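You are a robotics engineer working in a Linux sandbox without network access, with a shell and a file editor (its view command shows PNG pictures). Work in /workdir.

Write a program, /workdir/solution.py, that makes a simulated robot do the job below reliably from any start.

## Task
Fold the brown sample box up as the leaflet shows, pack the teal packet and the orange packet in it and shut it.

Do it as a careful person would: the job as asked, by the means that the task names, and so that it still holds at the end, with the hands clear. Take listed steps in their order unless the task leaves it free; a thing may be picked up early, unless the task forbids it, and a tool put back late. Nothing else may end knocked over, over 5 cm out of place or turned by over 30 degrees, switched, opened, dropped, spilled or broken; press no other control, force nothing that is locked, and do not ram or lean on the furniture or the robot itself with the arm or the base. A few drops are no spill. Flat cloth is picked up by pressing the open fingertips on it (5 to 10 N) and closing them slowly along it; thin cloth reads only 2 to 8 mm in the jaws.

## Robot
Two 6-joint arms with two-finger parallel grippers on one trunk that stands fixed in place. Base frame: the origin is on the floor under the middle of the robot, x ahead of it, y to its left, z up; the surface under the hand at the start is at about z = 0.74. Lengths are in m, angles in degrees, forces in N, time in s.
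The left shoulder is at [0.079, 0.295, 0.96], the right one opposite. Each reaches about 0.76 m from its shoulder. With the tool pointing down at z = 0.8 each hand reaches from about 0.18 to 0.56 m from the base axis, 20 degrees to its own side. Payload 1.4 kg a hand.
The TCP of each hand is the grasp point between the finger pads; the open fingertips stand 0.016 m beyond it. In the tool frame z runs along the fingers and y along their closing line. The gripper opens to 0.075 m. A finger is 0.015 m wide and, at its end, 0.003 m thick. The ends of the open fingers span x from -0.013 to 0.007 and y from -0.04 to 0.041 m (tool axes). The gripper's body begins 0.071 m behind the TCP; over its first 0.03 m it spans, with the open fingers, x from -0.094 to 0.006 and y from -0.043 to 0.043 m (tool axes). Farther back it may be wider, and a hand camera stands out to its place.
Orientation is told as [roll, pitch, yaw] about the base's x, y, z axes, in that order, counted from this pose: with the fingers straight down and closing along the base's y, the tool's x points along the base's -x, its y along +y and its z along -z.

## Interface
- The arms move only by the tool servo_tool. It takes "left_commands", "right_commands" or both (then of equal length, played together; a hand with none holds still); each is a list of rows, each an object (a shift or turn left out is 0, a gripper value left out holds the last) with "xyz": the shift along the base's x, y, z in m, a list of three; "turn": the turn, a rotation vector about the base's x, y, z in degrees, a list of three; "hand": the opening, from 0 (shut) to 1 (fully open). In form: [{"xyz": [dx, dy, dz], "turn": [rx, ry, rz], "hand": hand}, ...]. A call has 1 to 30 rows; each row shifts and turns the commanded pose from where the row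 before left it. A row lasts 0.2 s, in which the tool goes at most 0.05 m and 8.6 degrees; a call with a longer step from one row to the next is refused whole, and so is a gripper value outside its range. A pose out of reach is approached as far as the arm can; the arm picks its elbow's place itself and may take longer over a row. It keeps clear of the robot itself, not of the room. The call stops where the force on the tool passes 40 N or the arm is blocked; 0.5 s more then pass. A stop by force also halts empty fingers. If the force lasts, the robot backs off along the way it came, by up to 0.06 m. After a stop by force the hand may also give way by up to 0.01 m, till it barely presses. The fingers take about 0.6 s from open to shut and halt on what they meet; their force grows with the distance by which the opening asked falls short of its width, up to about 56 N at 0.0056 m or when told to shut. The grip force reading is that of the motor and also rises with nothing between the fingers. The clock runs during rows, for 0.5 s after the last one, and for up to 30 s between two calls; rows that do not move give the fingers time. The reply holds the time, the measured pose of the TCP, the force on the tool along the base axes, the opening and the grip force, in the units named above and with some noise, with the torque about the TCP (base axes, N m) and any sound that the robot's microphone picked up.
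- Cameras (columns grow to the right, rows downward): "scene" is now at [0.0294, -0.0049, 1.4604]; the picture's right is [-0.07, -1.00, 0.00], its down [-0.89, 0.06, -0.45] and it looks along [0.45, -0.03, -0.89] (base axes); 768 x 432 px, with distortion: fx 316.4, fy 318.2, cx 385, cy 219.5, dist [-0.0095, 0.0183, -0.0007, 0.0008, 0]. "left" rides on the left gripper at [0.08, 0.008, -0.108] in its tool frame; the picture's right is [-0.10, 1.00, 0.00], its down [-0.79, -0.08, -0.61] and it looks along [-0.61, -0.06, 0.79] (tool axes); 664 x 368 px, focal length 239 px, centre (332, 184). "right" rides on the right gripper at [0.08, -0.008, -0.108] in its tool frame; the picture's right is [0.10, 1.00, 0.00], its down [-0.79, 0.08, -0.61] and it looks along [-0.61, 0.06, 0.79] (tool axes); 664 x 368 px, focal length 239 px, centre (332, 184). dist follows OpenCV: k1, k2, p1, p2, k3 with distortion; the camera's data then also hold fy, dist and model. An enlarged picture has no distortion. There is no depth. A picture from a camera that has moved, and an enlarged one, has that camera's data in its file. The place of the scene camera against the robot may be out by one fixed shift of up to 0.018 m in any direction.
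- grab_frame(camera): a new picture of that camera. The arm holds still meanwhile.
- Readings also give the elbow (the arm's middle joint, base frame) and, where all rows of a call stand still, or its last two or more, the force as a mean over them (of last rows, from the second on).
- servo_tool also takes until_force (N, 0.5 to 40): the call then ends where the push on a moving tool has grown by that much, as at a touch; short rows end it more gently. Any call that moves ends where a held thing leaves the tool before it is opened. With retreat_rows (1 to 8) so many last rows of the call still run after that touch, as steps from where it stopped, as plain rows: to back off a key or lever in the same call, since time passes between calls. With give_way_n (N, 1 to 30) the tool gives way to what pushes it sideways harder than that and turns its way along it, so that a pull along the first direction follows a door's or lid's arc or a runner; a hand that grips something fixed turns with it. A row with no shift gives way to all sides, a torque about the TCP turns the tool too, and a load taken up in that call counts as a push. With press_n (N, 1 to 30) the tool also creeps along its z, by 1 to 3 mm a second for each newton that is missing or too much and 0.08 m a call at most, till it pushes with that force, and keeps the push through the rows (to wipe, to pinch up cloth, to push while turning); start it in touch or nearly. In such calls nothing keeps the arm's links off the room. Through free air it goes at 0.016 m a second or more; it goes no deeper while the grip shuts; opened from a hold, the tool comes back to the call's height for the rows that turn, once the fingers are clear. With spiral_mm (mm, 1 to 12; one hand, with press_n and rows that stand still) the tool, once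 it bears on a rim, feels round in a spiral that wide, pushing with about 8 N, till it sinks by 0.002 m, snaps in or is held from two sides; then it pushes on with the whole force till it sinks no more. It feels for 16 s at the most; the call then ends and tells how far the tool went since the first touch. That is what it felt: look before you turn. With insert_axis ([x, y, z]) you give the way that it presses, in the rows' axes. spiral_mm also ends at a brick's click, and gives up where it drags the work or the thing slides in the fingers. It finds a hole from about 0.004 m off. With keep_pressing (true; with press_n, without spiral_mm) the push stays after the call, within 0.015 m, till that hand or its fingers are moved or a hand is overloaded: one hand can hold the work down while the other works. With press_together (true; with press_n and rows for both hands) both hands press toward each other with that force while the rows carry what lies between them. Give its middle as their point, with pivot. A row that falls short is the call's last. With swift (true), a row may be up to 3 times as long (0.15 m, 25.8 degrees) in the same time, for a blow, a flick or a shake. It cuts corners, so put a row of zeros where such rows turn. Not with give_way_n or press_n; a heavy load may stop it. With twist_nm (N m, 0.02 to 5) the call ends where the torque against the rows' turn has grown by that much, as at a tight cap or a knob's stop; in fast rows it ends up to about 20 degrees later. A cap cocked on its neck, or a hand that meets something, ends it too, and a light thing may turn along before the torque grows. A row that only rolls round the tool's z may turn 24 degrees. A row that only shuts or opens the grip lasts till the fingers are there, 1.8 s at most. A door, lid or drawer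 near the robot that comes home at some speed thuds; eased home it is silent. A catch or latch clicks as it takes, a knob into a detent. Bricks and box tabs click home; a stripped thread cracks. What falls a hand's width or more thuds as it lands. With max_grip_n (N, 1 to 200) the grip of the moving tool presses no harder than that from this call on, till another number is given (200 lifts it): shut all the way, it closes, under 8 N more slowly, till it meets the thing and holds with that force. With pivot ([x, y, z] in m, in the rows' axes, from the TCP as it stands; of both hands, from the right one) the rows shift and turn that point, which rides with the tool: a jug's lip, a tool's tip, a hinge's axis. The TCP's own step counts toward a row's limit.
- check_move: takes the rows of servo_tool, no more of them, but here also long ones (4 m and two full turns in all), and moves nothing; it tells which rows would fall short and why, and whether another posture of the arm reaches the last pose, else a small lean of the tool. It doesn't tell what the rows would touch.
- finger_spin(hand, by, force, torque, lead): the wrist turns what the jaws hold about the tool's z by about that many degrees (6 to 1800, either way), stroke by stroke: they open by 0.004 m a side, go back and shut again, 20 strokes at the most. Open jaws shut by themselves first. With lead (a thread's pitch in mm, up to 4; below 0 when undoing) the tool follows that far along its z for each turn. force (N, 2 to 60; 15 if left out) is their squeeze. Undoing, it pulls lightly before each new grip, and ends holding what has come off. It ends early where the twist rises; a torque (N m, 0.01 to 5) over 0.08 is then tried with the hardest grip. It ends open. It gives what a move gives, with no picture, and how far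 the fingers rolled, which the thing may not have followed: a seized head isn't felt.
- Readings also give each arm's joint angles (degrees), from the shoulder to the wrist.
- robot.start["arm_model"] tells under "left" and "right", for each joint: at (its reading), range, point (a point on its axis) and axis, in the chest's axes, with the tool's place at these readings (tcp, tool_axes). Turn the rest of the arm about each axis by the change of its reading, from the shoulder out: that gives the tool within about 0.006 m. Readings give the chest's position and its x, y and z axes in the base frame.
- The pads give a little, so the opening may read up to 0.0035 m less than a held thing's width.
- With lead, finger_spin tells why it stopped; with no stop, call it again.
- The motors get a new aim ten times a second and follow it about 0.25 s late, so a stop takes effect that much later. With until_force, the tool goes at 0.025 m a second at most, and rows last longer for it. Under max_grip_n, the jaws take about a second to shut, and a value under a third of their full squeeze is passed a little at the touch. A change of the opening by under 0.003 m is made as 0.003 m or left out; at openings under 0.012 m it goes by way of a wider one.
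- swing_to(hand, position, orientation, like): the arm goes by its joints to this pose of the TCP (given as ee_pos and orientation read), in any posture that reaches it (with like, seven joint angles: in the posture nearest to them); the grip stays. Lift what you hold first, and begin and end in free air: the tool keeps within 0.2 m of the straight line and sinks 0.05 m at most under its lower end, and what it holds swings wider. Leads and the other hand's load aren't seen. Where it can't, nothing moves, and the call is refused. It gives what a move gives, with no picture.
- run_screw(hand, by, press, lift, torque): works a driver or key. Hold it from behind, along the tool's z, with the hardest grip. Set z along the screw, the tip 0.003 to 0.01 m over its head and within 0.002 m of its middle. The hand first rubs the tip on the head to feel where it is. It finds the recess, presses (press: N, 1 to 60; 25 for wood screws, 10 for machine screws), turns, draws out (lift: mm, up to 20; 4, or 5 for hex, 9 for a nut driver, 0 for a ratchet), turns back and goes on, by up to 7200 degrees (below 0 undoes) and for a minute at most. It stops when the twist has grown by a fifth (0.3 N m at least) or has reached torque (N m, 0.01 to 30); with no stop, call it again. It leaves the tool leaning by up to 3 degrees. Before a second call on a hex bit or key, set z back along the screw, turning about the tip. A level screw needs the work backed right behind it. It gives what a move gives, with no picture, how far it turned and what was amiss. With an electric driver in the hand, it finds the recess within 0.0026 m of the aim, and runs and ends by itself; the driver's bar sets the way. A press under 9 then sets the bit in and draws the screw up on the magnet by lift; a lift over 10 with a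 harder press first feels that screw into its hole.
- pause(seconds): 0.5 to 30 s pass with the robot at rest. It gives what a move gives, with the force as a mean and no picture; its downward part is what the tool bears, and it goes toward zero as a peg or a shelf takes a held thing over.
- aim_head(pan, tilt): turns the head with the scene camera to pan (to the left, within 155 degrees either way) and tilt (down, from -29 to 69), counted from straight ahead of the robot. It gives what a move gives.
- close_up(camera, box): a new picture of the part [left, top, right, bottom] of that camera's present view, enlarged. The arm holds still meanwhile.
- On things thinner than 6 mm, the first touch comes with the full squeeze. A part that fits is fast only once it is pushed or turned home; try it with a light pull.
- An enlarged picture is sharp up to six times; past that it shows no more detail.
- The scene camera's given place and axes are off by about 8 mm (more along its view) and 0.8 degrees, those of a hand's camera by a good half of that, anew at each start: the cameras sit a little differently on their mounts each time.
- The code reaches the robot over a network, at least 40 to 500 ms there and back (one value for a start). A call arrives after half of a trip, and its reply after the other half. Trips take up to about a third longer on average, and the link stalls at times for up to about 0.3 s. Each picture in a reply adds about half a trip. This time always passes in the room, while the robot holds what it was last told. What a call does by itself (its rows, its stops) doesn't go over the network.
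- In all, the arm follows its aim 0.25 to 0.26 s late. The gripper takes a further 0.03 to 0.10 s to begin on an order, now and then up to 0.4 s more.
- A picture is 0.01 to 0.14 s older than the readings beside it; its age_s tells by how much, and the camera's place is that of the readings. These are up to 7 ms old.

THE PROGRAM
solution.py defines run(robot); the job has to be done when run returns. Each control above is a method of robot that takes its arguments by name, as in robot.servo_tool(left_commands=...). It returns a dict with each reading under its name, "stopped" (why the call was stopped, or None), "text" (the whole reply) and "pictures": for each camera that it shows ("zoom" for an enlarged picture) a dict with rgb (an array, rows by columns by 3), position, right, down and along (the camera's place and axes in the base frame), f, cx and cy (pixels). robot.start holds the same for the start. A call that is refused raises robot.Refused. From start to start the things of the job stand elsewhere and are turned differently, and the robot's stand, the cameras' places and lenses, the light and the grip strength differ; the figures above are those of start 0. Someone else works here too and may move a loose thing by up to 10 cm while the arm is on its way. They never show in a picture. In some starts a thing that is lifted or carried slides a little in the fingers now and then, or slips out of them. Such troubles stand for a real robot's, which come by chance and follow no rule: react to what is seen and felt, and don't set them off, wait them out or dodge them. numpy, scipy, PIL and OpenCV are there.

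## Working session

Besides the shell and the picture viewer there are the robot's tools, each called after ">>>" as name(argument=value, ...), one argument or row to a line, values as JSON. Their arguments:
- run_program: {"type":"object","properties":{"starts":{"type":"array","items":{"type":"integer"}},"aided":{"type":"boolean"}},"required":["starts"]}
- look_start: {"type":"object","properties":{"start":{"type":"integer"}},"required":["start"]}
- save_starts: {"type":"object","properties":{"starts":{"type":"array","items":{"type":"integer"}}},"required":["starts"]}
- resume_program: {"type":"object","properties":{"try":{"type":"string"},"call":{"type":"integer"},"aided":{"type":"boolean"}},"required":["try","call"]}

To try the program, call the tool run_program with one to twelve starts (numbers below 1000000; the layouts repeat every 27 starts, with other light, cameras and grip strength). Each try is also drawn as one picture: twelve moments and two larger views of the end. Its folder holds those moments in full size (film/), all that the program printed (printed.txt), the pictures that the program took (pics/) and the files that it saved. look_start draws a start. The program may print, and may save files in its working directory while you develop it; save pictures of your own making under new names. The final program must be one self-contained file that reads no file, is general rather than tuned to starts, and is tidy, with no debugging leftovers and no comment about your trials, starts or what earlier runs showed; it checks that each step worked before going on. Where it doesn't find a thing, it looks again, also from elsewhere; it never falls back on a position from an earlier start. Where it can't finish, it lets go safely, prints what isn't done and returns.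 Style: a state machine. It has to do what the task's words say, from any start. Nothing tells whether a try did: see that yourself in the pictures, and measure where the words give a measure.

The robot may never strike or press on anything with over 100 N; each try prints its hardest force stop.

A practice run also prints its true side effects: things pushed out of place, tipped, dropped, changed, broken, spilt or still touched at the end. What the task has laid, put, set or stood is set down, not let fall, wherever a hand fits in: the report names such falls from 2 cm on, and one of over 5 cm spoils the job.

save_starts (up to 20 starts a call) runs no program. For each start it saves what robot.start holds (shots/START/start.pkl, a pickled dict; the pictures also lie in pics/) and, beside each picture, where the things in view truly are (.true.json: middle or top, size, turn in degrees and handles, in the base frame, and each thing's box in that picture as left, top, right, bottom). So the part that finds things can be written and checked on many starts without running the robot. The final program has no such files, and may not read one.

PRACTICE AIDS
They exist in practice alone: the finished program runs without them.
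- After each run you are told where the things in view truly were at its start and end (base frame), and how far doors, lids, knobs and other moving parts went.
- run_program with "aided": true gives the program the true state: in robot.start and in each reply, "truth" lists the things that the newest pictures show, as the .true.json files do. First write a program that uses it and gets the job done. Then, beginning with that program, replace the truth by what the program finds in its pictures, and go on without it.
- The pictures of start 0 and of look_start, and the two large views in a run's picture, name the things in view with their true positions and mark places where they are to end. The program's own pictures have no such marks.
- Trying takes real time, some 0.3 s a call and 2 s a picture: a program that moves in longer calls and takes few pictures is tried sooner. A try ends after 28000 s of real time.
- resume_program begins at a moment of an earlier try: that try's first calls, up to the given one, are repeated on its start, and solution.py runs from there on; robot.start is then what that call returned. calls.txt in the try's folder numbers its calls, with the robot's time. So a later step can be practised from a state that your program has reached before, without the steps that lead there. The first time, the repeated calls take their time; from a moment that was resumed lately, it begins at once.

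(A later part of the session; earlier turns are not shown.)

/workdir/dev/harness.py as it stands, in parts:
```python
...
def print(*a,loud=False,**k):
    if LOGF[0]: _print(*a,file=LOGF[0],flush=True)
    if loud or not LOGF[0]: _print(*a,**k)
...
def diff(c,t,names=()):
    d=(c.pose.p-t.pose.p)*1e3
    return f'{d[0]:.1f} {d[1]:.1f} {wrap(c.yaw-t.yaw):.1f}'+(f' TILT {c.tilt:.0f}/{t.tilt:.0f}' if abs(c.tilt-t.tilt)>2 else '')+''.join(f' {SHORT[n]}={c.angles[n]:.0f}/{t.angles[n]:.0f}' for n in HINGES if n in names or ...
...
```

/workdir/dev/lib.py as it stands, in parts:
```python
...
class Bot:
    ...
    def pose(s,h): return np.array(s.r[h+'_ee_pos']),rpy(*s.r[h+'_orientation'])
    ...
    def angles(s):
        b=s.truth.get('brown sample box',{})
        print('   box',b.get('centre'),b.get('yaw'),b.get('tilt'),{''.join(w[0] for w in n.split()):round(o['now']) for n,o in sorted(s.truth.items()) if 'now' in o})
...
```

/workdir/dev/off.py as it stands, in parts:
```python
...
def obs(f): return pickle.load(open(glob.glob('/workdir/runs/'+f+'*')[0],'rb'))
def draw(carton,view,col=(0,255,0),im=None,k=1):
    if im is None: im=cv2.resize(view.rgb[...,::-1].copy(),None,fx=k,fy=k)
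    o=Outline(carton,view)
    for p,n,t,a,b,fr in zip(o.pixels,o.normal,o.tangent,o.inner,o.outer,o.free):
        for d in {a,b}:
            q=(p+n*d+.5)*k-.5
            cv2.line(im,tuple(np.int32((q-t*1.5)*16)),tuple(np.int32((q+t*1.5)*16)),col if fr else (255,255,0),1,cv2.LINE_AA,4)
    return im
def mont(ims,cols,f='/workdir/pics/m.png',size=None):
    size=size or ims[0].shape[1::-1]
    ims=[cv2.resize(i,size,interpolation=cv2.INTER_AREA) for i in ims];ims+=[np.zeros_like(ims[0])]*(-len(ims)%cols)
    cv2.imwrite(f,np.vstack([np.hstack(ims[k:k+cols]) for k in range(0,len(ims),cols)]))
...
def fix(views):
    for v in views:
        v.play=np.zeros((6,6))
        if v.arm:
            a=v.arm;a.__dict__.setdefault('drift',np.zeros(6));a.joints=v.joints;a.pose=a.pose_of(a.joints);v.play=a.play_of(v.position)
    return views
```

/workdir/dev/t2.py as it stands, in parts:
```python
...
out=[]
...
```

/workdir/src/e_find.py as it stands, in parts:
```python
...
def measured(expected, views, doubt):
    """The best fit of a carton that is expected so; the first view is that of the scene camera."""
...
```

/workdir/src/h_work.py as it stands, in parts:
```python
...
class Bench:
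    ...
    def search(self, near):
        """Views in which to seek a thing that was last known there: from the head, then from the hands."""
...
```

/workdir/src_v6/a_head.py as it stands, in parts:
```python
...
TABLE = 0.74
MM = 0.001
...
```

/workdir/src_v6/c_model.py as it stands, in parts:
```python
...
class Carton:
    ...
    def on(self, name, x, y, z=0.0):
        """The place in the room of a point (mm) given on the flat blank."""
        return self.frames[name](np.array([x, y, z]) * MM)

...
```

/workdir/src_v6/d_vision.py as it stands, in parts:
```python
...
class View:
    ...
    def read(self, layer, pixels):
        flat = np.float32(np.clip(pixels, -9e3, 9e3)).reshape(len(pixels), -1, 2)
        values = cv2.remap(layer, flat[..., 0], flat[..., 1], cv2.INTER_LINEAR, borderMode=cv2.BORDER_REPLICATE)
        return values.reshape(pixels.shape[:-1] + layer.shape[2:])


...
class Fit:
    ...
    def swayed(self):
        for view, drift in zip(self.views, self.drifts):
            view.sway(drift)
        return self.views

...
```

```bash
cd /workdir && sed -n '/=== 967/,$p' runs/095_start84/log.txt | grep -v hist | cut -c1-200; grep -v " L \|insist" runs/095_start104/log.txt | sed -n '/=== 9[0-9][0-9]/,/raise_back/p' | cut -c1-200 | tail -30; ls runs/095_start104/pics | tail -8
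```

```text
=== 967 t=2258 real=2928 square_wing (398,-42) yaw -45.5 b=39 w+=59 w-=56
 [967] carry to [ 0.38  -0.039] -90
 [967] pinch right side+ (23, 0, 0, 1)
 [972] look m=0.63/415 moved 0,0 err -11.3 -1.1 0.5 r[,1,-1,,1]
 [986] look m=0.60/359 moved 2,0 err -11.4 -0.7 0.2 r[-1,,2,-1]
 [993] look m=0.32/362 moved 10,0 err -6.4 1.4 -0.3 l[,5,-5,,0] r[,1,,0,-6]
 [1012] insist [-1. -0.  2.] lead 6 (413,-43) yaw -90.6 tilt 39 b=39 w+=165 w-=54
 [1013] held 8 (413,-43) yaw -90.6 tilt 39 b=39 w+=164 w-=54
 [1019] look m=0.35/390 moved 42,39 err -8.7 -1.3 1.3 TILT 0/10 b=35/38 w+=102/96 l[-2,,3,-4] r[-1,,5,,0]
 [1026] look m=0.34/396 moved 14,0 err 0.9 1.2 0.7 TILT 35/39 b=35/38 w+=102/96 l[,5,12,,0] r[,5,-2,,1]
   !! 1040 servo_tool ['left OOR: row 2 (row 2: the arm would meet the other arm; short by 0.003 m and 0.0 degrees)']
   !! 1041 servo_tool ['left OOR: row 1 (row 1: the arm would meet the other arm; short by 0.004 m and 0.0 degrees)']
   !! 1042 servo_tool ['left OOR: row 1 (row 1: the arm would meet the other arm; short by 0.004 m and 0.0 degrees)']
   !! 1043 servo_tool ['left OOR: row 1 (row 1: the arm would meet the other arm; short by 0.014 m and 0.0 degrees)']
TROUBLE [1043] square_wing: a move led out of reach ['new', 'insist', 'new', 'drive', 'play', 'after_shortfall']
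     l err [0. 0. 0.] [0. 0. 0.] w 0.0 F [-12.8, 12.8, 0.4]
     r err [ 3.3 -3.5 30.4] [-0.4 -0.8 -0.2] w 0.0 F [-4.1, -2.0, 12.3]
square_wing: a move led out of reach
=== 1043 t=2432 real=3151 recover (415,-42) yaw -90.1 tilt 39 b=38 w+=96 w-=80
 [1059] look m=0.59/717 moved 0,0 err -11.1 -0.2 0.1 w-=56/56 l[2,1,2] r[,1,-2,,0]
=== 1059 t=2470 real=3195 square_wing (390,-84) yaw -94.5 b=39 w+=96 w-=56
 [1059] carry to [ 0.38  -0.039] -90
 [1059] pinch right side+ (23, 0, 0, 1)
 [1063] look m=0.59/581 moved 0,0 err -11.0 -0.4 0.2 l[0,0,0] r[,1,-1,,0]
 [1077] look m=0.60/577 moved 4,0 err -11.2 -0.2 0.2 l[2,0,1] r[,0,-1,-2]
 [1083] look m=0.39/400 moved 9,1 err -4.4 0.2 0.4 l[,1,,3,-1] r[,1,,0,-2]
 [1112] insist [ 1.  1. -0.] lead 6 (411,-53) yaw -90.0 tilt 39 b=38 w+=96 w-=54
 [1113] held 16 (411,-53) yaw -90.0 tilt 38 b=38 w+=96 w-=54
 [1119] look m=0.60/471 moved 5,1 err -10.9 0.1 0.2 w-=45/45 l[-1,-6,,0] r[-4,,1,,2]
=== 1119 t=2583 real=3329 lay_flat (411,-53) yaw -90.0 tilt 38 b=38 w+=96 w-=45
 [1119] pinch left side- (23, 0, 45, -1)
 [1124] look m=0.58/254 moved 0,0 err -10.6 0.3 0.1 s-=93/89 l[,1,-4,,1]
   ?? settle left left 1.5mm 0.3deg [ 0.2  0.   0.1  0.1 -0.1 -0. ] elbow 66.0
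 [1142] look m=0.59/309 moved 4,0 err -11.0 -0.1 0.2 l[,0,,3,-2]
=== 1142 t=2621 real=3364 square_wing (402,-52) yaw -90.0 b=38 w+=96 w-=45
 [1149] look m=0.24/297 moved 58,14 err -7.9 4.6 -3.5 TILT 37/21 l[-4,-4,-1] r[,1,-3,,0]
TROUBLE [1149] square_wing: the carton does not look as it should ['look']
     l err [4.  2.1 5.2] [-0.6 -0.6  0.5] w 0.0 F [3.0, -0.1, -0.8]
     r err [ 0.9  4.5 26.2] [1.7 0.4 0.7] w 0.0 F [-12.7, -6.5, 16.5]
square_wing: the carton does not look as it should
=== 1149 t=2647 real=3389 recover (354,-55) yaw -72.1 tilt 21 b=37 w+=97 w-=45
TRUE [89.5, 78.6, 100.4, 36.7, -0.6, 0.4] [[-124.0, 105.0, 43.0], [-190.0, -35.0, -65.0]]
END 1149 real=3389 survey calibrate first_sidex3 second_side square_sidex5 turn_earx4 raise_front lock_front recover lock_front recover lock_front recover lock_front recover lock_front recover lock_fr
=== 940 t=2310 real=2825 recover (385,-36) yaw 164.8 be+=90 be-=93
 [956] look m=0.48/735 moved 0,0 err 1.8 10.6 1.3 fe+=95/90 fe-=94/90 f=17/90 t=128/78 i=127/101 l[2,5,0] r[,1,-1,,0]
=== 956 t=2346 real=2864 raise_front (382,-47) yaw 164.4 be+=90 be-=93
 [956] carry to [ 0.38  -0.139] -165
 [956] pinch right side+ (23, 0, 45, -1)
 [960] look m=0.41/507 moved 0,0 err 1.9 10.6 1.1 fe+=95/90 fe-=94/90 f=17/90 t=128/78 i=127/101 l[,0,,1,-1] r[,2,-1,,0]
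 [973] look m=0.32/520 moved 4,0 err 5.6 4.3 1.2 fe+=95/90 fe-=94/90 f=17/90 t=128/78 i=127/101 l[3,0,1] r[,4,-3,,1]
 [973] pinch right side+ (23, 25, 45, -1)
 [978] look m=0.33/349 moved 2,0 err 5.9 2.5 1.2 fe+=95/90 fe-=94/90 f=17/90 t=128/78 i=127/101 r[,3,-4,,0]
 [987] held 10 (364,-93) yaw -165.7 tilt 89 be+=90 be-=93
 [993] look m=0.51/341 moved 10,0 err 3.8 10.4 0.9 fe+=95/90 fe-=94/90 f=96/90 t=128/78 i=127/101 r[-1,,5,,1]
=== 993 t=2447 real=2990 press_front (376,-145) yaw -166.2 be+=90 be-=93
 [998] look m=0.46/277 moved 0,0 err 3.8 10.3 0.8 fe+=95/90 fe-=94/90 f=96/90 t=128/78 i=127/101 r[2,0,1]
   !! 1001 servo_tool ['heard: click, click']
 [1001] bear 12 [-2.8, -1.6, 13.5] [  1. -54.  49.] (376,-145) yaw -166.2 be+=90 be-=93
 [1002] held 2 (376,-145) yaw -166.2 be+=90 be-=93
 [1003] bear 0 [-1.7, -1.0, -1.1] [ -0. -53.  51.] (376,-145) yaw -166.2 be+=90 be-=93
 [1007] look m=0.46/299 moved 0,0 err 3.7 10.4 0.8 fe+=95/90 fe-=94/90 f=96/90 t=128/80 i=127/98 r[-1,,1,,0]
=== 1007 t=2470 real=3016 raise_back (376,-145) yaw -166.2 be+=90 be-=93
924_right.json
924_right.png
964_zoom.json
964_zoom.png
965_left.json
965_left.png
966_right.json
966_right.png
```

```bash
cd /workdir && cat > /tmp/v1.py <<'E'
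exec(open('/workdir/dev/off.py').read())
ims=[]
for f in sys.argv[1:]:
    views,e,d,_,t,_=obs(f);fix(views)
    for v in views: ims.append(cv2.resize(draw(e,v),(664,368)))
mont(ims,3)
E
python3 /tmp/v1.py 095_start104/obs_1103 095_start104/obs_1110 095_start84/obs_1026 095_start84/obs_1083; cat src/e_find.py | sed -n 1,60p
```

```text
# ---------------------------------------------------------------- finding things

CELL = 4 * MM
MAP_X, MAP_Y = np.arange(0.0, 1.1, CELL), np.arange(-0.6, 0.7, CELL)
MAP = np.dstack([*np.meshgrid(MAP_X, MAP_Y, indexing="ij"), np.full((len(MAP_X), len(MAP_Y)), TABLE)])
PACKET = np.array([48, 75, 18]) * MM
PACKET_CORNERS = np.array(list(itertools.product((-0.5, 0.5), repeat=3))) * PACKET
PACKET_DOTS = np.array(list(itertools.product(*(steps(-h, h, 10 * MM) for h in PACKET / 2))))
COLOURS = ("teal", "orange")


def from_above(view, layer):
    """A layer of the view drawn on the map of the table's plane, and where the view shows that plane."""
    pixels = view.project(MAP.reshape(-1, 3))[0].reshape(*MAP.shape[:2], 2)
    return view.read(layer, pixels), view.shows(pixels) & (view.read(view.screen, pixels) > 5)


def brown_places(carton, view, turns, reach=2.0):
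    """For each of these turns of the carton, how well and where within reach it covers the brown of the view best."""
    card, shown = from_above(view, view.card)
    margin, found = 90, []
    padded = cv2.copyMakeBorder(np.float32((card - 0.5) * shown), *[margin] * 4, cv2.BORDER_CONSTANT)
    near = np.linalg.norm((MAP - carton.pose.p)[..., :2], axis=2) < reach
    for angle in turns:
        turned = carton.moved(Pose.about(carton.pose.p, UP, angle))
        shape = np.zeros((2 * margin + 1,) * 2, np.float32)
        for name in NAMES:
            shadow = view.onto(view.project(turned.corners([name]))[0], TABLE) - carton.pose.p
            cv2.fillPoly(shape, [np.int32(np.round(shadow[:, 1::-1] / CELL + margin))], 1.0)
        match = cv2.matchTemplate(padded, 2 * shape - cv2.dilate(shape, np.ones((11, 11))), cv2.TM_CCORR)
        cell = np.unravel_index(np.where(near, match, -np.inf).argmax(), match.shape)
        found.append((match[cell], turned.moved(Pose((MAP[cell] - carton.pose.p) * [1, 1, 0]))))
    return [place for _, place in sorted(found, key=lambda pair: -pair[0])]


def brown_guesses(carton, view):
    """Where in the whole view the carton may lie, one guess for each way round."""
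    places = brown_places(carton, view, range(0, 360, 4))
    return [places[0], next(place for place in places if place.pose.apart(places[0].pose)[1] > 90)]


def scanned(carton, views, name, doubt):
    """The carton with this crease at the angle that the views bear out best.

    The narrow top of the front wall is taken to be bent as much as the inner wall.
    """
    names = set(NAMES) - set(carried_by("top") if name == "front" and "inner" in doubt else [])

    def bent(angle):
        return carton.bent(dict.fromkeys(["top", name] if name == "inner" else [name], angle))

    def rate(angle):
        shown = evidence(bent(angle), views, names=names, slack=2.5)
        return shown - min(0.7 * ((angle - carton.angles[name]) / doubt[name]) ** 2, 3.0)

    return bent(max(range(-14, 132, 3), key=rate))
```

View /workdir/pics/m.png

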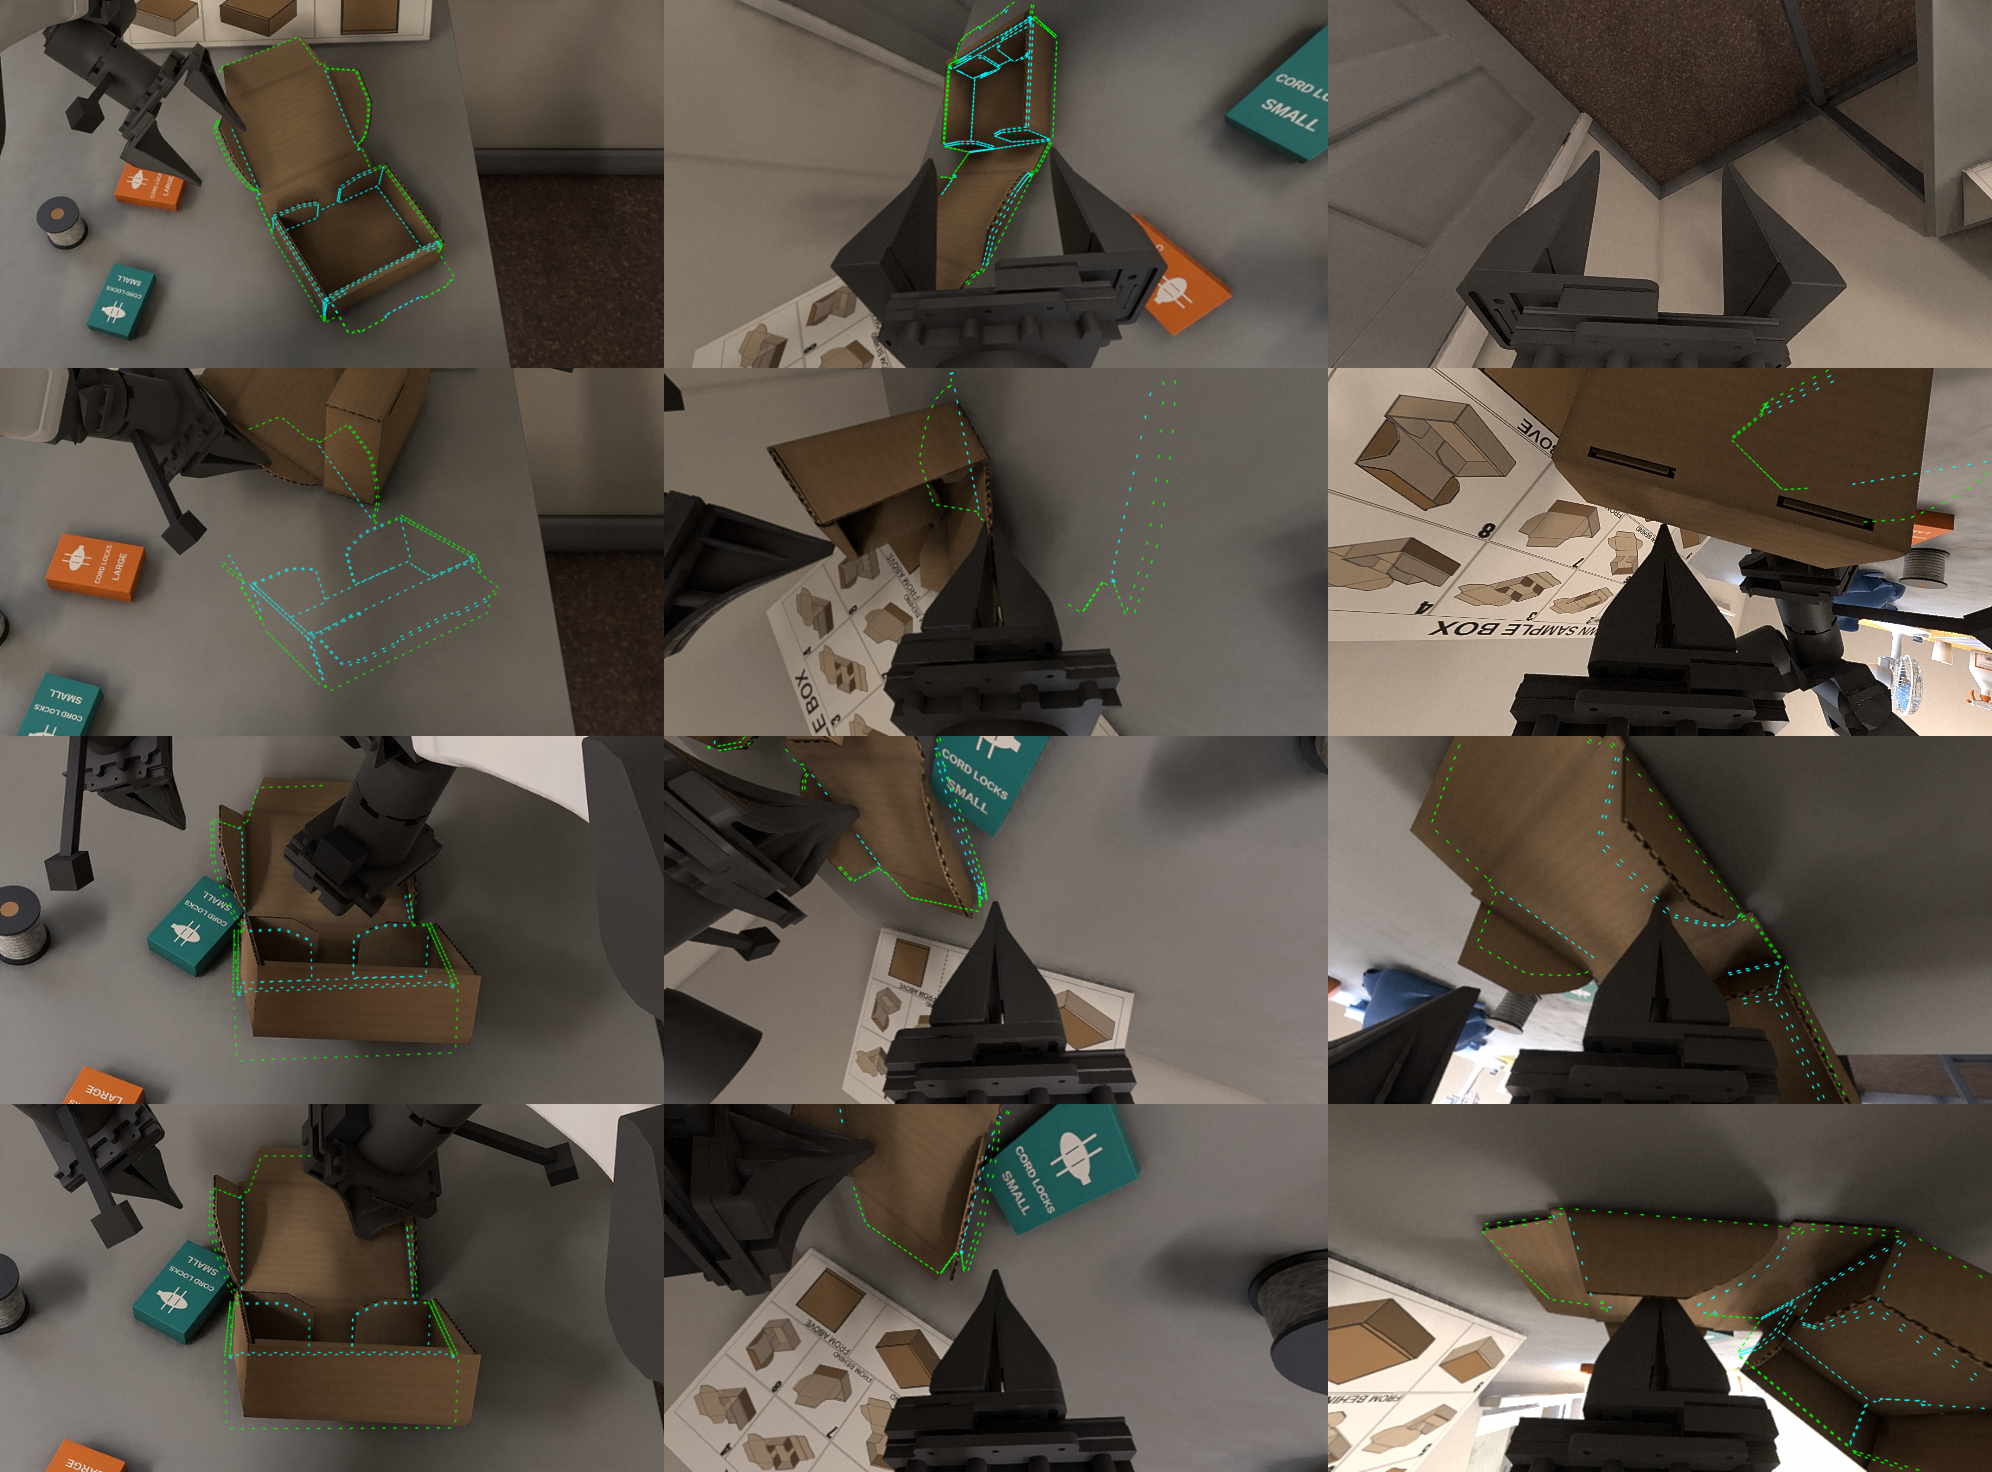

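```bash
cd /workdir && sed -n 60,110p src/e_find.py; sed -n '/^class Fit/,$p' src/d_vision.py
```

```text
def measured(expected, views, doubt):
    """The best fit of a carton that is expected so; the first view is that of the scene camera."""
    doubt = {"shift": (0.015, 0.015, 0), "turn": (0, 0, 6), "drift": 1.0, **doubt}
    creases = [name for name in HINGES if doubt.get(name, 0) > 4]

    def fit_from(guess):
        fit = Fit(Fit(guess, views[:1], doubt, (14, 9, 6, 4)).carton, views, doubt, (10, 7, 4, 3))
        guess = Carton(fit.carton.pose, expected.angles)
        for name in creases:
            guess = scanned(guess, views, name, doubt)
        return Fit(guess, views, {**doubt, **dict.fromkeys(creases, 4)}, (7, 5, 3, 2, 1.5, 1.5))

    def better(fit, guess):
        return max(fit, fit_from(guess), key=lambda fit: fit.evidence)

    best = fit_from(expected)
    brown = brown_places(best.carton, views[0], range(-60, 61, 4), 0.14)[0]
    if np.dot(brown.pose.apart(best.carton.pose), [100, 0.1]) > 1:
        best = better(best, brown)
    if np.dot(expected.pose.apart(best.carton.pose), [100, 0.1]) > 3:
        best = better(best, Carton(best.carton.pose, expected.angles))
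    return best


def table_corner(view, carton):
    """The x of the table's front edge and the y of its right edge, from where its light top ends."""
    light = from_above(view, view.tint[..., 0])[0]
    middle = carton.at(0, 0)

    def edge(strip, places, low, high):
        rise = np.percentile(strip[4:] - strip[:-4], 60, axis=1)
        rise = np.where((places[2:-2] > low) & (places[2:-2] < high), np.maximum(rise, 0), 0)
        near = np.abs(np.arange(len(rise)) - rise.argmax()) < 5
        return np.average(places[2:-2][near], weights=rise[near] ** 2 + 1e-9)

    right = edge(light[(MAP_X > 0.32) & (MAP_X < 0.5)].T, MAP_Y, middle[1] - 0.45, middle[1])
    front = edge(light[:, (MAP_Y > right) & (MAP_Y < 0.3)], MAP_X, 0.1, middle[0])
    return front, right


def other_things(view, corner, known):
    """Points on all that stands on the table besides the known bodies, taken as half as tall as it looks long."""
    tint, shown = from_above(view, view.tint)
    light = np.uint8(np.clip(tint[..., 0] * 45, 0, 255))
    odd = np.abs(np.float32(light) - cv2.medianBlur(light, 31)) > 0.33 * 45
    odd |= np.linalg.norm(tint[..., 1:], axis=2) > 0.3
    covered = np.zeros(odd.shape, np.uint8)
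    for body in known:
        flat = view.onto(view.project(body)[0], TABLE)
        cv2.fillConvexPoly(covered, cv2.convexHull(np.int32((flat - MAP[0, 0])[:, 1::-1] / CELL)), 1)
class Fit:
    """A carton whose edges are fitted to views, coarsely first, with the drift of each view's arm.

    doubt gives the standard error of the first guess: "shift" (m) and "turn" (degrees) along the
    room's axes, degrees under a crease's name, and "drift" as a share of the usual one.
    """

    def __init__(self, first, views, doubt, reaches=(8, 6, 4, 3, 2, 1.5, 1.5)):
        sigma = np.concatenate([np.broadcast_to(doubt.get("shift", 0.0), 3),
                                np.radians(np.broadcast_to(doubt.get("turn", 0.0), 3)),
                                np.radians([doubt.get(n, 0.0) for n in HINGES]),
                                np.tile(DRIFT * doubt.get("drift", 0.0), len(views))]) + 1e-7
        own, state = 6 + len(HINGES), np.zeros(len(sigma))
        self.carton, self.views, self.drifts = first, views, np.zeros((len(views), 6))
        for reach in reaches:
            H, g = np.diag(sigma ** -2.0), -state / sigma ** 2
            for k, view in enumerate(self.swayed()):
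                outline = Outline(self.carton, view)
                if len(outline.ids):
                    shift, trust = outline.pull(view, reach)
                    J, used = self.slopes(outline, view), np.r_[:own, own + 6 * k:own + 6 * k + 6]
                    weight = trust / (2.0 + 0.3 * reach ** 2)
                    H[np.ix_(used, used)] += J.T @ (J * weight[:, None])
                    g[used] += J.T @ (shift * weight)
            state = state + np.linalg.solve(H, g)
            self.carton = Carton(Pose(first.pose.p + state[:3], twist(state[3:6]) @ first.pose.R),
                                 {n: first.angles[n] + np.degrees(a) for n, a in zip(HINGES, state[6:])})
            self.drifts = state[own:].reshape(-1, 6)
        self.covariance = np.linalg.inv(H)
        self.match, self.count = agreement(self.carton, self.swayed())
        self.evidence = (self.match - CHANCE) * self.count

    def swayed(self):
        for view, drift in zip(self.views, self.drifts):
            view.sway(drift)
        return self.views

    def slopes(self, outline, view):
        """Pixels across each edge for a change of the carton's pose, of each crease and of the camera's drift."""
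        slope = outline.slopes(view)
        creases = [(np.cross(axis, outline.place - pivot) * slope).sum(1) for pivot, axis in map(self.carton.hinge, HINGES)]
        return np.hstack([slope, np.cross(outline.place - self.carton.pose.p, slope),
                          np.transpose(creases) * MOVED_BY[outline.ids],
                          -np.hstack([slope, np.cross(outline.place - view.position, slope)]) @ view.play])
```

```bash
cd /workdir && grep -h -A3 "=== .*square_wing" runs/094_start*/log.txt | grep -v "pinch\|carry\|===\|--" | head -0; python3 - <<'E'
import glob,re
for f in sorted(glob.glob('/workdir/runs/09[45]_start*/log.txt')+glob.glob('/workdir/runs/089_start*/log.txt')):
    L=open(f).read().split('\n');st=None;out=[];prev=None
    for i,l in enumerate(L):
        if l.startswith('==='): st=l.split()[4]
        m=re.search(r'look m=([\d.]+)/(\d+) moved (\d+),(\d+) err (\S+) (\S+)',l)
        if m and st=='square_wing':
            nxt=' '.join(L[i+1:i+4])
            if re.search(r'^\S*\s*(\[\d+\] insist|   \?\?|   !!)',L[i+1]) :
                lead=re.search(r'lead (\d+)',nxt)
                out.append(f"m={m[1]} mv{m[3]} e{float(m[5])-base[0]:.0f},{float(m[6])-base[1]:.0f} {' '.join(re.findall(r'[lr]\[\S+',l)).replace(',,',',').replace('[,','[')} L{lead and lead[1]}")
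        if m and st=='raise_wing': base=float(m[5]),float(m[6])
    print(f[14:26],' | '.join(out))
E
```

```text
089_start41/ m=0.58 mv3 e1,1 l[1,-1,2] r[1,-1,1] L34 | m=0.60 mv0 e1,1 l[2,1,1] r[2,-2,4] L26
089_start43/ m=0.58 mv2 e0,0 l[-1,1,1] r[-2,-1,0] L24 | m=0.60 mv0 e0,0 l[-1,-1,1] r[0,-1,2] L23
089_start44/ m=0.56 mv2 e0,1 l[1,1,3] r[0,-2,0] LNone | m=0.61 mv0 e1,1 l[1,-1,1] r[0,1,1] L26
089_start45/ m=0.57 mv7 e-3,0 l[-1,1,1] r[-1,-2,0] L23 | m=0.53 mv0 e-3,-0 l[1,0,2] r[-1,-3,2] L3 | m=0.57 mv2 e-3,-0 l[2,0,2] r[-1,-2,2] L43
089_start46/ m=0.58 mv1 e-1,0 l[-2,-3,2] r[-1,-2,1] L17 | m=0.60 mv0 e-1,1 l[-1,0,2] r[-2,2,2] LNone | m=0.62 mv1 e-0,0 l[0,0,3] r[-1,1,2] L29
089_start48/ m=0.56 mv1 e-0,0 l[1,-1,4] r[-1,-3,1] L23 | m=0.54 mv0 e-0,0 l[0,2,2] r[-2,0,2] L24
089_start51/ 
089_start52/ m=0.50 mv3 e3,1 l[-1,-2,2] r[-1,-2,0] L18 | m=0.53 mv0 e3,1 l[0,-1,0] r[-3,-1,2] L20
089_start55/ m=0.51 mv2 e0,0 l[-1,0,0] r[-1,-2,1] L14 | m=0.51 mv0 e-0,0 l[0,-2,0] r[0,-2,3] L25
089_start56/ m=0.53 mv5 e2,0 l[2,-1,3] r[-2,-3,-1] L30 | m=0.52 mv0 e2,0 l[3,-3,2] r[1,-3,1] L4 | m=0.56 mv1 e0,0 l[1,-3,2] r[-2,-3,1] L33
089_start57/ m=0.58 mv1 e-0,-0 l[-1,0,3] r[-2,-1,0] L24 | m=0.59 mv0 e0,-0 l[1,0,2] r[0,-3,4] L23
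089_start58/ m=0.56 mv6 e1,2 l[0,0,0] r[-1,0,0] L16 | m=0.58 mv0 e1,3 l[1,-1,0] r[1,-1,3] L34
094_start59/ m=0.54 mv2 e-0,-0 l[1,0,3] r[-2,-3,-1] L13 | m=0.58 mv0 e0,-0 l[3,0,2] r[0,-2,1] L30
094_start60/ m=0.56 mv4 e0,0 l[1,2,2] r[-3,-1,0] L33 | m=0.56 mv9 e0,-0 l[-2,2,2] r[-1,1,0] L46
094_start61/ m=0.57 mv7 e-1,-0 l[-2,-1,1] r[-1,-2,-1] L17 | m=0.61 mv0 e-1,0 l[1,1,2] r[0,-2,2] L5 | m=0.58 mv1 e-1,0 l[0,1,3] r[0,-3,1] L50
094_start63/ m=0.57 mv7 e1,0 l[-3,1,-1] r[-3,-2,-1] L12 | m=0.59 mv11 e0,-0 l[-1,2,0] r[0,-1,1] L48
094_start64/ m=0.52 mv9 e1,0 l[0,0,0] r[-2,-2,-2] L18 | m=0.54 mv0 e1,0 l[1,0,-1] r[-1,-1,0] LNone
094_start65/ m=0.56 mv10 e-1,0 l[-1,2,2] r[-2,-1,0] L13 | m=0.57 mv0 e-1,1 l[1,1,2] r[0,-3,4] L32
094_start67/ m=0.48 mv1 e1,0 l[2,0,2] r[0,-3,1] L20 | m=0.53 mv0 e1,0 l[1,3,1] r[0,1,2] LNone | m=0.54 mv1 e0,0 l[-1,0,1] r[0,1,2] L36
094_start73/ m=0.52 mv10 e-0,1 l[2,-4,1] r[-2,2,1] L31 | m=0.57 mv0 e0,1 l[-1,-1,1] r[1,1,2] L27
094_start74/ m=0.54 mv3 e0,-0 l[0,-1,2] r[-2,-3,-1] L11 | m=0.57 mv0 e0,-0 l[0,-3,0] r[0,-3,2] L26
094_start76/ m=0.50 mv1 e0,1 l[0,0,2] r[-1,-3,1] L24 | m=0.61 mv0 e0,1 l[-2,-1,2] r[-1,1,2] L45
094_start77/ 
094_start80/ m=0.56 mv1 e1,0 l[0,-1,3] r[0,-1,0] L32 | m=0.58 mv1 e2,0 l[0,2,2] r[0,1,1] LNone | m=0.55 mv1 e1,0 l[2,-3,1] r[-2,-1,1] L25
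095_start100 m=0.56 mv18 e0,1 l[1,-4,1] r[-2,-3,1] LNone | m=0.60 mv0 e-0,0 l[2,0,2] r[0,-4,2] L26
095_start104 
095_start107 
095_start51/ 
095_start59/ m=0.55 mv3 e0,0 l[1,0,2] r[-2,-3,0] L22 | m=0.59 mv0 e0,0 l[2,1,2] r[0,-3,2] LNone
095_start67/ m=0.54 mv1 e0,0 l[0,-1,2] r[0,-2,1] L30 | m=0.58 mv0 e0,0 l[1,0,1] r[-2,0,3] L20
095_start73/ m=0.57 mv1 e-1,0 l[-3,-4,3] r[-2,-1,3] L33 | m=0.62 mv0 e-1,0 l[-1,-3,1] r[-2,1,3] L19
095_start77/ m=0.53 mv2 e-1,0 l[1,1,2] r[-3,-1,-1] L19 | m=0.53 mv0 e-1,1 l[1,2,1] r[-2,-2,0] L20
095_start82/ m=0.53 mv15 e-0,1 l[1,-2,1] r[-2,-3,1] L32 | m=0.51 mv9 e1,1 l[1,0,2] r[-1,-1,2] L6 | m=0.52 mv1 e-0,0 l[-1,2,0] r[1,-1,2] LNone
095_start83/ 
095_start84/ m=0.32 mv10 e5,2 l[5,-5,0] r[1,0,-6] L6 | m=0.34 mv14 e12,2 l[5,12,0] r[5,-2,1] LNone | m=0.39 mv9 e7,1 l[1,3,-1] r[1,0,-2] L6
095_start85/ 
```

```bash
cd /workdir && cat > /tmp/v2.py <<'E'
exec(open('/workdir/dev/off.py').read())
ims=[]
for f in ['095_start84/obs_0993','095_start84/obs_1026','095_start84/obs_1083']:
    views,e,d,_,t,_=obs(f);fix(views)
    for name,doubt in (('now',{'back':0}),('z',{'back':0,'shift':(.015,.015,.003)}),('tilt',{'back':3,'shift':(.015,.015,.004),'turn':(3,3,6)})):
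        fit=measured(e,views,doubt);print(f,name,round(fit.match,2),diff(fit.carton,t),'z',((fit.carton.pose.p-t.pose.p)[2]/MM).round(1),round(fit.carton.tilt,1),round(t.tilt,1),round(e.angles['back'],1),round(t.angles['back'],1),round(t.angles['lid'],1), 'lid z',(t.on('lid',0,220)[2]-TABLE).round(4),(fit.carton.on('lid',0,220)[2]-TABLE).round(4))
        if name=='now':
            for v in fit.swayed(): ims.append(cv2.resize(draw(fit.carton,v),(664,368)))
mont(ims,3)
E
python3 /tmp/v2.py
```

```text
095_start84/obs_0993 now 0.31 -6.5 1.3 -0.2 z -9.2 38.9 39.3 38.9 39.1 -0.8 lid z 0.0107 0.0015
095_start84/obs_0993 z 0.31 -8.3 1.3 -0.1 z -6.0 38.9 39.3 38.9 39.1 -0.8 lid z 0.0107 0.0046
095_start84/obs_0993 tilt 0.57 -11.2 -0.3 -0.1 z -0.3 39.9 39.3 38.9 39.1 -0.8 lid z 0.0107 0.0091
095_start84/obs_1026 now 0.34 0.9 1.2 0.7 TILT 35/39 b=35/38 w+=102/96 z -12.6 34.6 39.3 34.6 38.4 -0.3 lid z 0.0098 0.0015
095_start84/obs_1026 z 0.34 0.2 1.2 0.7 TILT 35/39 b=35/38 w+=102/96 z -11.5 34.6 39.3 34.6 38.4 -0.3 lid z 0.0098 0.0026
095_start84/obs_1026 tilt 0.64 -10.6 -0.2 0.2 w+=102/96 z -0.6 39.6 39.3 34.6 38.4 -0.3 lid z 0.0098 0.0089
095_start84/obs_1083 now 0.39 -4.4 0.2 0.4 z -8.2 38.5 39.2 38.5 38.3 -0.3 lid z 0.0084 0.0015
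095_start84/obs_1083 z 0.37 -12.5 2.5 -0.6 z 5.1 38.5 39.2 38.5 38.3 -0.3 lid z 0.0084 0.0149
095_start84/obs_1083 tilt 0.6 -10.6 0.1 0.1 z 0.0 39.3 39.2 38.5 38.3 -0.3 lid z 0.0084 0.0081
```

View /workdir/pics/m.png

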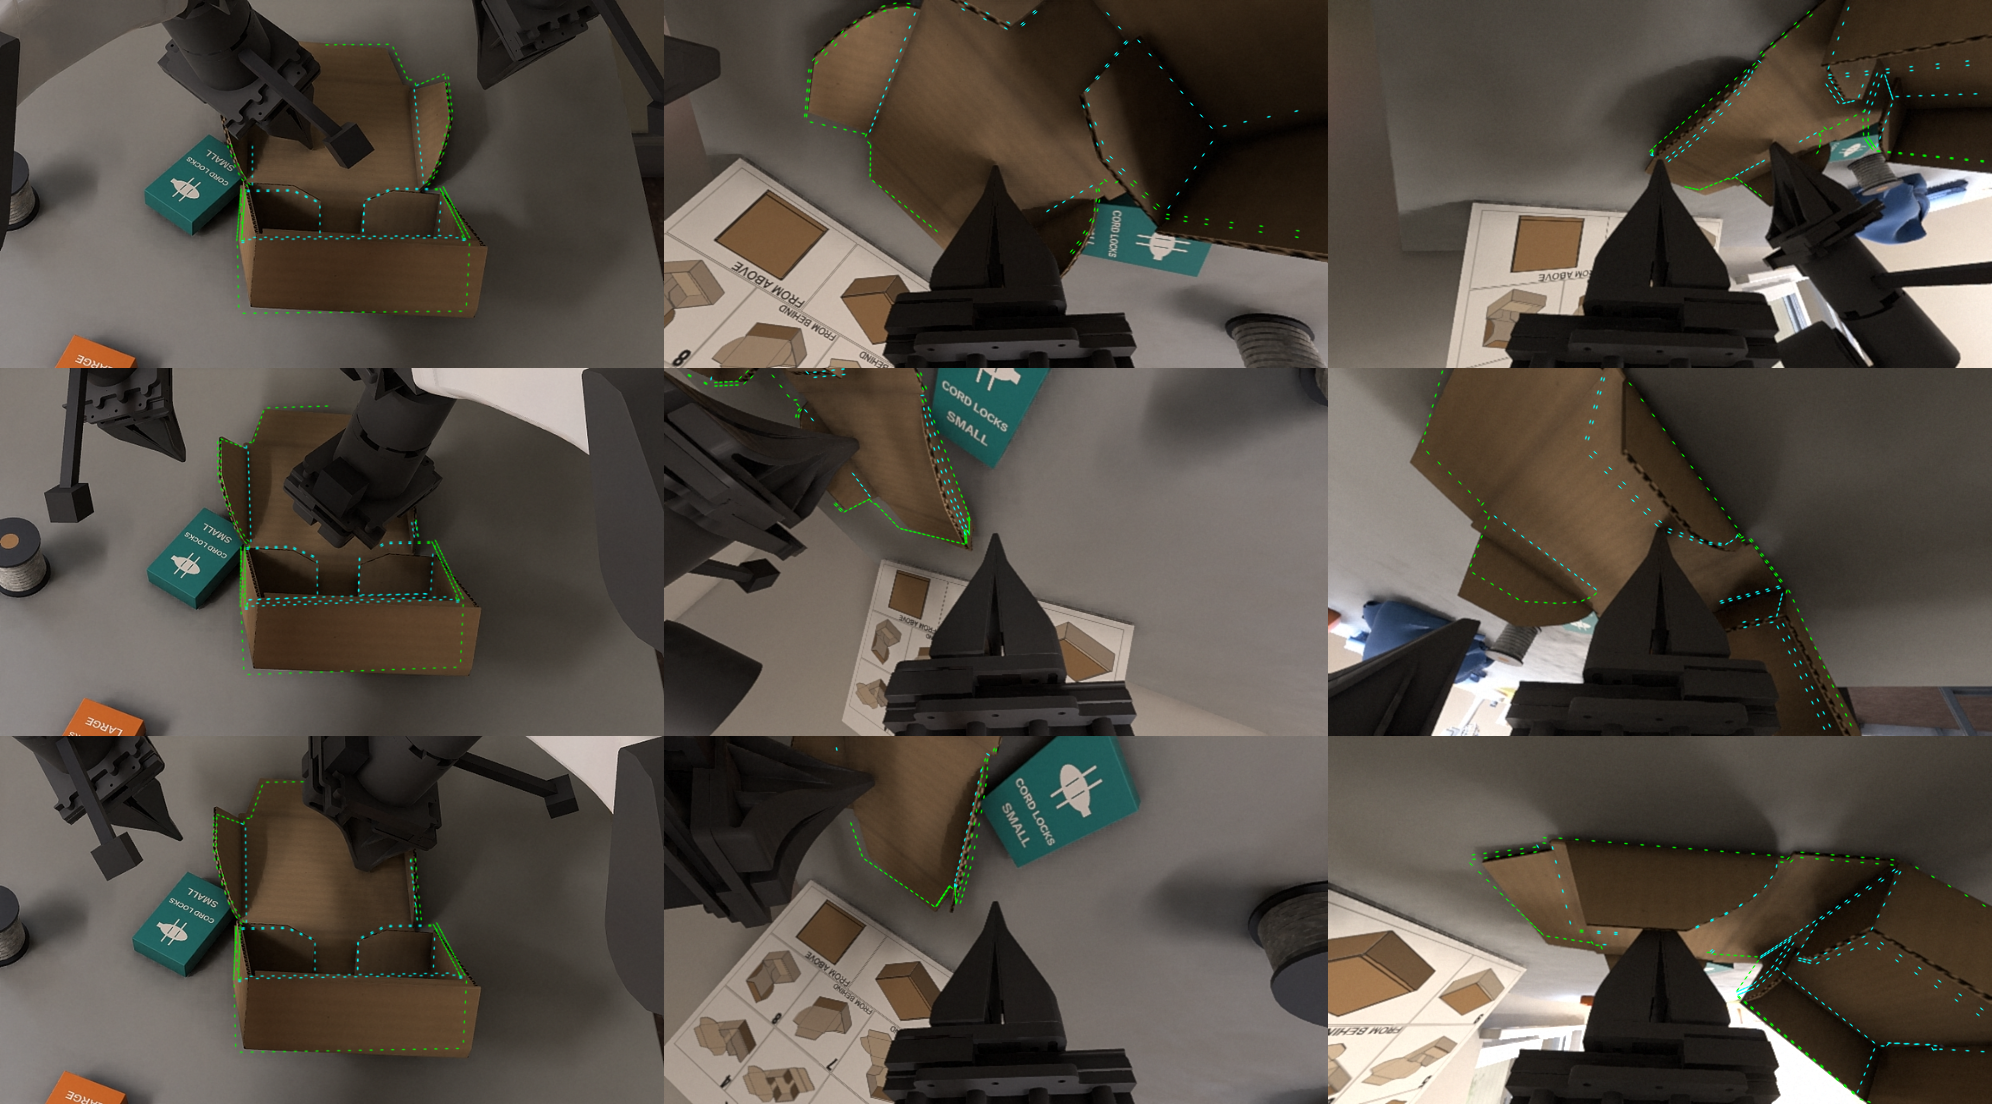

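```bash
cd /workdir && for s in 107 104 84; do echo "=========== $s"; grep -v "hist" runs/095_start$s/log.txt | grep -B7 -A5 "TROUBLE.*cut short" | cut -c1-220; done; echo ======= 67; sed -n '/=== .* pack/,$p' runs/095_start67/log.txt | grep -v hist | cut -c1-200 | head -70
```

```text
=========== 107
 [539] L [0 0] l [ 22 -51  61] [ 26 -25  26] [78, 124, 95, 61, 12] [  8 -10  17] 0
 [540] L [0 0] l [ 21 -50  60] [ 26 -24  14] [79, 124, 95, 62, 13] [ 12 -11  22] 0
 [541] L [0 0] l [ 21 -51  59] [ 26 -28   9] [80, 125, 95, 63, 13] [ 14 -10  24] 0
 [542] L [0 0] l [ 20 -52  58] [ 26 -32  -2] [80, 126, 95, 64, 14] [12 -5 31] 0
 [543] L [-1  0] l [ 20 -52  57] [ 26 -35  -3] [81, 126, 95, 65, 14] [ 9 -6 27] 0
 [544] L [-1  0] l [ 19 -53  57] [ 26 -37  -4] [81, 126, 94, 66, 14] [11 -5 26] 0
   !! 545 servo_tool ['stopped in row 2 (left hand): the force on the tool passed its limit a']
TROUBLE [546] lock_front: a move was cut short (stopped in row 2 (left hand): the force on the tool passed its limit at 40 N (the readings are from after the stop); the command ['new', 'insist', 'new', 'drive', 'play', '
     l err [ 0.3 -0.2  0.1] [-0.1 -0.1  0. ] w 0.046 F [0.0, -0.9, 4.2]
     r err [ 1.1 -0.6 24.6] [-0.2  0.1 -0.3] w 0.0 F [1.6, -0.7, 16.7]
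lock_front: a move was cut short (stopped in row 2 (left hand): the force on the tool passed its limit at 40 N (the readings are from after the stop); the commanded pose is now the measured one)
=== 546 t=1462 real=1823 recover (425,-77) yaw 162.3 s+=82 fe+=119 be+=88 s-=81 fe-=118 be-=92 f=93 t=68 i=9
   !! 552 servo_tool ['heard: thud, thud']
=========== 104
=== 596 t=1528 real=1873 lock_front (414,-134) yaw 170.2 s+=81 fe+=89 be+=90 s-=82 fe-=93 be-=93 f=55 t=52
 [596] carry to [ 0.38  -0.139] 150
 [596] pinch right side+ (23, 0, 15, -1)
 [602] look m=0.65/375 moved 0,0 err 2.8 11.5 1.2 t=28/52 i=27/2 r[1,0,2]
 [616] look m=0.67/275 moved 4,0 err 3.5 11.1 1.1 t=28/52 i=27/2 r[0,0,0]
 [623] look m=0.54/627 moved 0,0 err 3.9 10.9 1.1 t=28/52 i=27/2 l[,0,-1,-1] r[2,0,2]
   !! 626 servo_tool ['stopped in row 13 (right hand): the force on the tool passed its limit']
TROUBLE [627] lock_front: a move was cut short (stopped in row 13 (right hand): the force on the tool passed its limit at 48 N (the readings are from after the stop); the comma ['pin', 'follow', 'new', 'drive', 'play', '
     l err [-2.1  1.6 -2. ] [ 0.2  0.4 -0. ] w 0.046 F [2.5, -1.5, 1.6]
     r err [0. 0. 0.] [0. 0. 0.] w 0.0 F [-0.3, -0.6, 3.2]
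lock_front: a move was cut short (stopped in row 13 (right hand): the force on the tool passed its limit at 48 N (the readings are from after the stop); the commanded pose is now the measured one)
=== 627 t=1627 real=1998 recover (379,-151) yaw 148.6 s+=80 fe+=89 be+=90 s-=82 fe-=93 be-=93 f=54 t=52
 [642] look m=0.61/801 moved 0,0 err 3.5 10.9 1.5 t=29/52 i=25/2 l[,2,,1,-2] r[,1,-1,,1]
--
=== 797 t=1992 real=2418 lock_front (361,-142) yaw 153.9 s+=72 fe+=87 be+=90 s-=82 fe-=93 be-=93 f=54 t=19 i=6
 [797] carry to [ 0.38  -0.059] 150
 [797] pinch right side+ (23, 0, 0, -1)
 [802] look m=0.61/206 moved 1,1 err 5.4 10.0 0.5 t=15/19 i=12/6 r[1,1,1]
 [814] look m=0.65/211 moved 5,1 err 2.2 10.8 1.3 t=15/19 i=12/6 r[-1,-1,-1]
 [820] look m=0.54/523 moved 1,0 err 3.2 10.7 1.3 t=15/19 i=12/6 l[3,0,1] r[2,2,2]
   !! 822 servo_tool ['stopped in row 13 (right hand): the force on the tool passed its limit']
TROUBLE [823] lock_front: a move was cut short (stopped in row 13 (right hand): the force on the tool passed its limit at 42 N (the readings are from after the stop); the comma ['pin', 'follow', 'new', 'drive', 'play', '
     l err [-0.2 -0.1 -0.2] [-0.2 -0.1 -0. ] w 0.0456 F [-0.9, 0.6, 4.0]
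     r err [0. 0. 0.] [0. 0. 0.] w 0.0 F [-1.1, 0.4, 3.0]
lock_front: a move was cut short (stopped in row 13 (right hand): the force on the tool passed its limit at 42 N (the readings are from after the stop); the commanded pose is now the measured one)
=== 823 t=2071 real=2497 recover (379,-76) yaw 147.4 s+=73 fe+=87 be+=90 s-=81 fe-=93 be-=93 f=54 t=19 i=6
 [838] look m=0.56/769 moved 0,0 err 2.8 10.5 1.3 t=15/19 i=12/6 l[,3,,3,-2] r[,2,-1,-1]
=========== 84
=== 610 t=1514 real=1898 lock_front (459,-210) yaw 149.8 s+=76 fe+=89 be+=89 s-=77 fe-=91 be-=94 f=57 t=25
 [610] carry to [ 0.38  -0.119] 150
 [610] pinch right side+ (23, 0, 0, -1)
 [615] look m=0.61/276 moved 0,0 err -10.2 1.4 -0.0 t=15/25 i=12/1 r[1,1,0]
 [629] look m=0.68/244 moved 5,0 err -10.3 0.8 0.2 t=15/25 i=12/1 r[,1,-1,-1]
 [635] look m=0.60/549 moved 0,0 err -10.1 0.6 0.3 t=15/25 i=12/1 l[1,0,2] r[2,2,0]
   !! 639 servo_tool ['stopped in row 15 (right hand): the force on the tool passed its limit']
TROUBLE [640] lock_front: a move was cut short (stopped in row 15 (right hand): the force on the tool passed its limit at 42 N (the readings are from after the stop); the comma ['pin', 'follow', 'new', 'drive', 'play', '
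     l err [-1.1 -0.3 -1.1] [ 0.2  0.3 -0.1] w 0.0457 F [-1.9, 1.3, 2.1]
     r err [0. 0. 0.] [0. 0. 0.] w 0.0 F [-0.4, 0.6, 5.2]
lock_front: a move was cut short (stopped in row 15 (right hand): the force on the tool passed its limit at 42 N (the readings are from after the stop); the commanded pose is now the measured one)
=== 640 t=1598 real=2008 recover (395,-120) yaw 150.2 s+=76 fe+=89 be+=89 s-=77 fe-=91 be-=94 f=57 t=25
 [655] look m=0.59/748 moved 0,0 err -10.3 0.4 0.2 t=15/25 i=12/1 l[,3,,1,-1] r[,2,-1,-1]
======= 67
=== 1327 t=2963 real=3727 pack (379,-16) yaw -29.3 b=37 l=38 fl=52 w+=103 w-=100
TROUBLE [1346] pack: the fingers did not close on the teal packet ['pick_up', 'new', 'lift']
     l err [ 1.5 -0.5  1.4] [ 0.3 -0.1  0.1] w 0.0 F [0.4, -0.6, -2.9]
     r err [-1.4  4.3  2. ] [-0.3 -0.8  0. ] w 0.075 F [1.7, -1.0, 0.0]
pack: the fingers did not close on the teal packet
=== 1346 t=3004 real=3759 recover (379,-16) yaw -29.3 b=37 l=38 fl=52 w+=103 w-=100
 [1361] look m=0.63/696 moved 0,0 err 3.2 -5.6 -0.3 l[0,1,2] r[,2,-2,,2]
=== 1361 t=3027 real=3782 pack (379,-16) yaw -29.2 b=37 l=38 fl=52 w+=103 w-=100
 [1384] lifted left 0.0473 7.5
 [1389] look m=0.50/315 moved 0,0 err 3.2 -5.8 -0.4 l[-1,-4,,1]
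 [1399] look m=0.59/268 moved 4,1 err 3.4 -5.5 -0.4 l=41/38 l[,1,,0,-1]
 [1403] set down teal at [31.  6. 11.] yaw -1 tilt 0 seen [0.025 0.006 0.02 ] grip [0]
=== 1403 t=3107 real=3852 pack (382,-18) yaw -28.0 b=37 l=38 fl=52 w+=103 w-=100
=== 1409 t=3114 real=3857 draw_near (382,-18) yaw -28.6 b=37 l=38 fl=52 w+=103 w-=100
=== 1418 t=3126 real=3864 pack (382,-18) yaw -28.6 b=37 l=38 fl=52 w+=103 w-=100
TROUBLE [1424] pack: the orange packet is not where it was ['pick_up']
     l err [ 3.1 -1.4  5.6] [-0.2 -0.6  0. ] w 0.069 F [-0.3, -0.4, 2.5]
     r err [-2.1  4.1  2.9] [-0.4 -0.9 -0.3] w 0.075 F [1.5, -1.2, -0.1]
pack: the orange packet is not where it was
=== 1424 t=3145 real=3883 recover (382,-18) yaw -28.6 b=37 l=38 fl=52 w+=103 w-=100
TRUE [89.5, 80.3, 98.7, 37.1, 37.5, 52.3] [[25.0, 10.0, 11.0], [12.0, 232.0, 8.0]]
END 1424 real=3883 survey calibrate first_sidex3 second_side square_sidex10 turn_earx4 raise_front lock_front recover lock_front recover lock_front recover lock_front recover raise_front lock_front re
```

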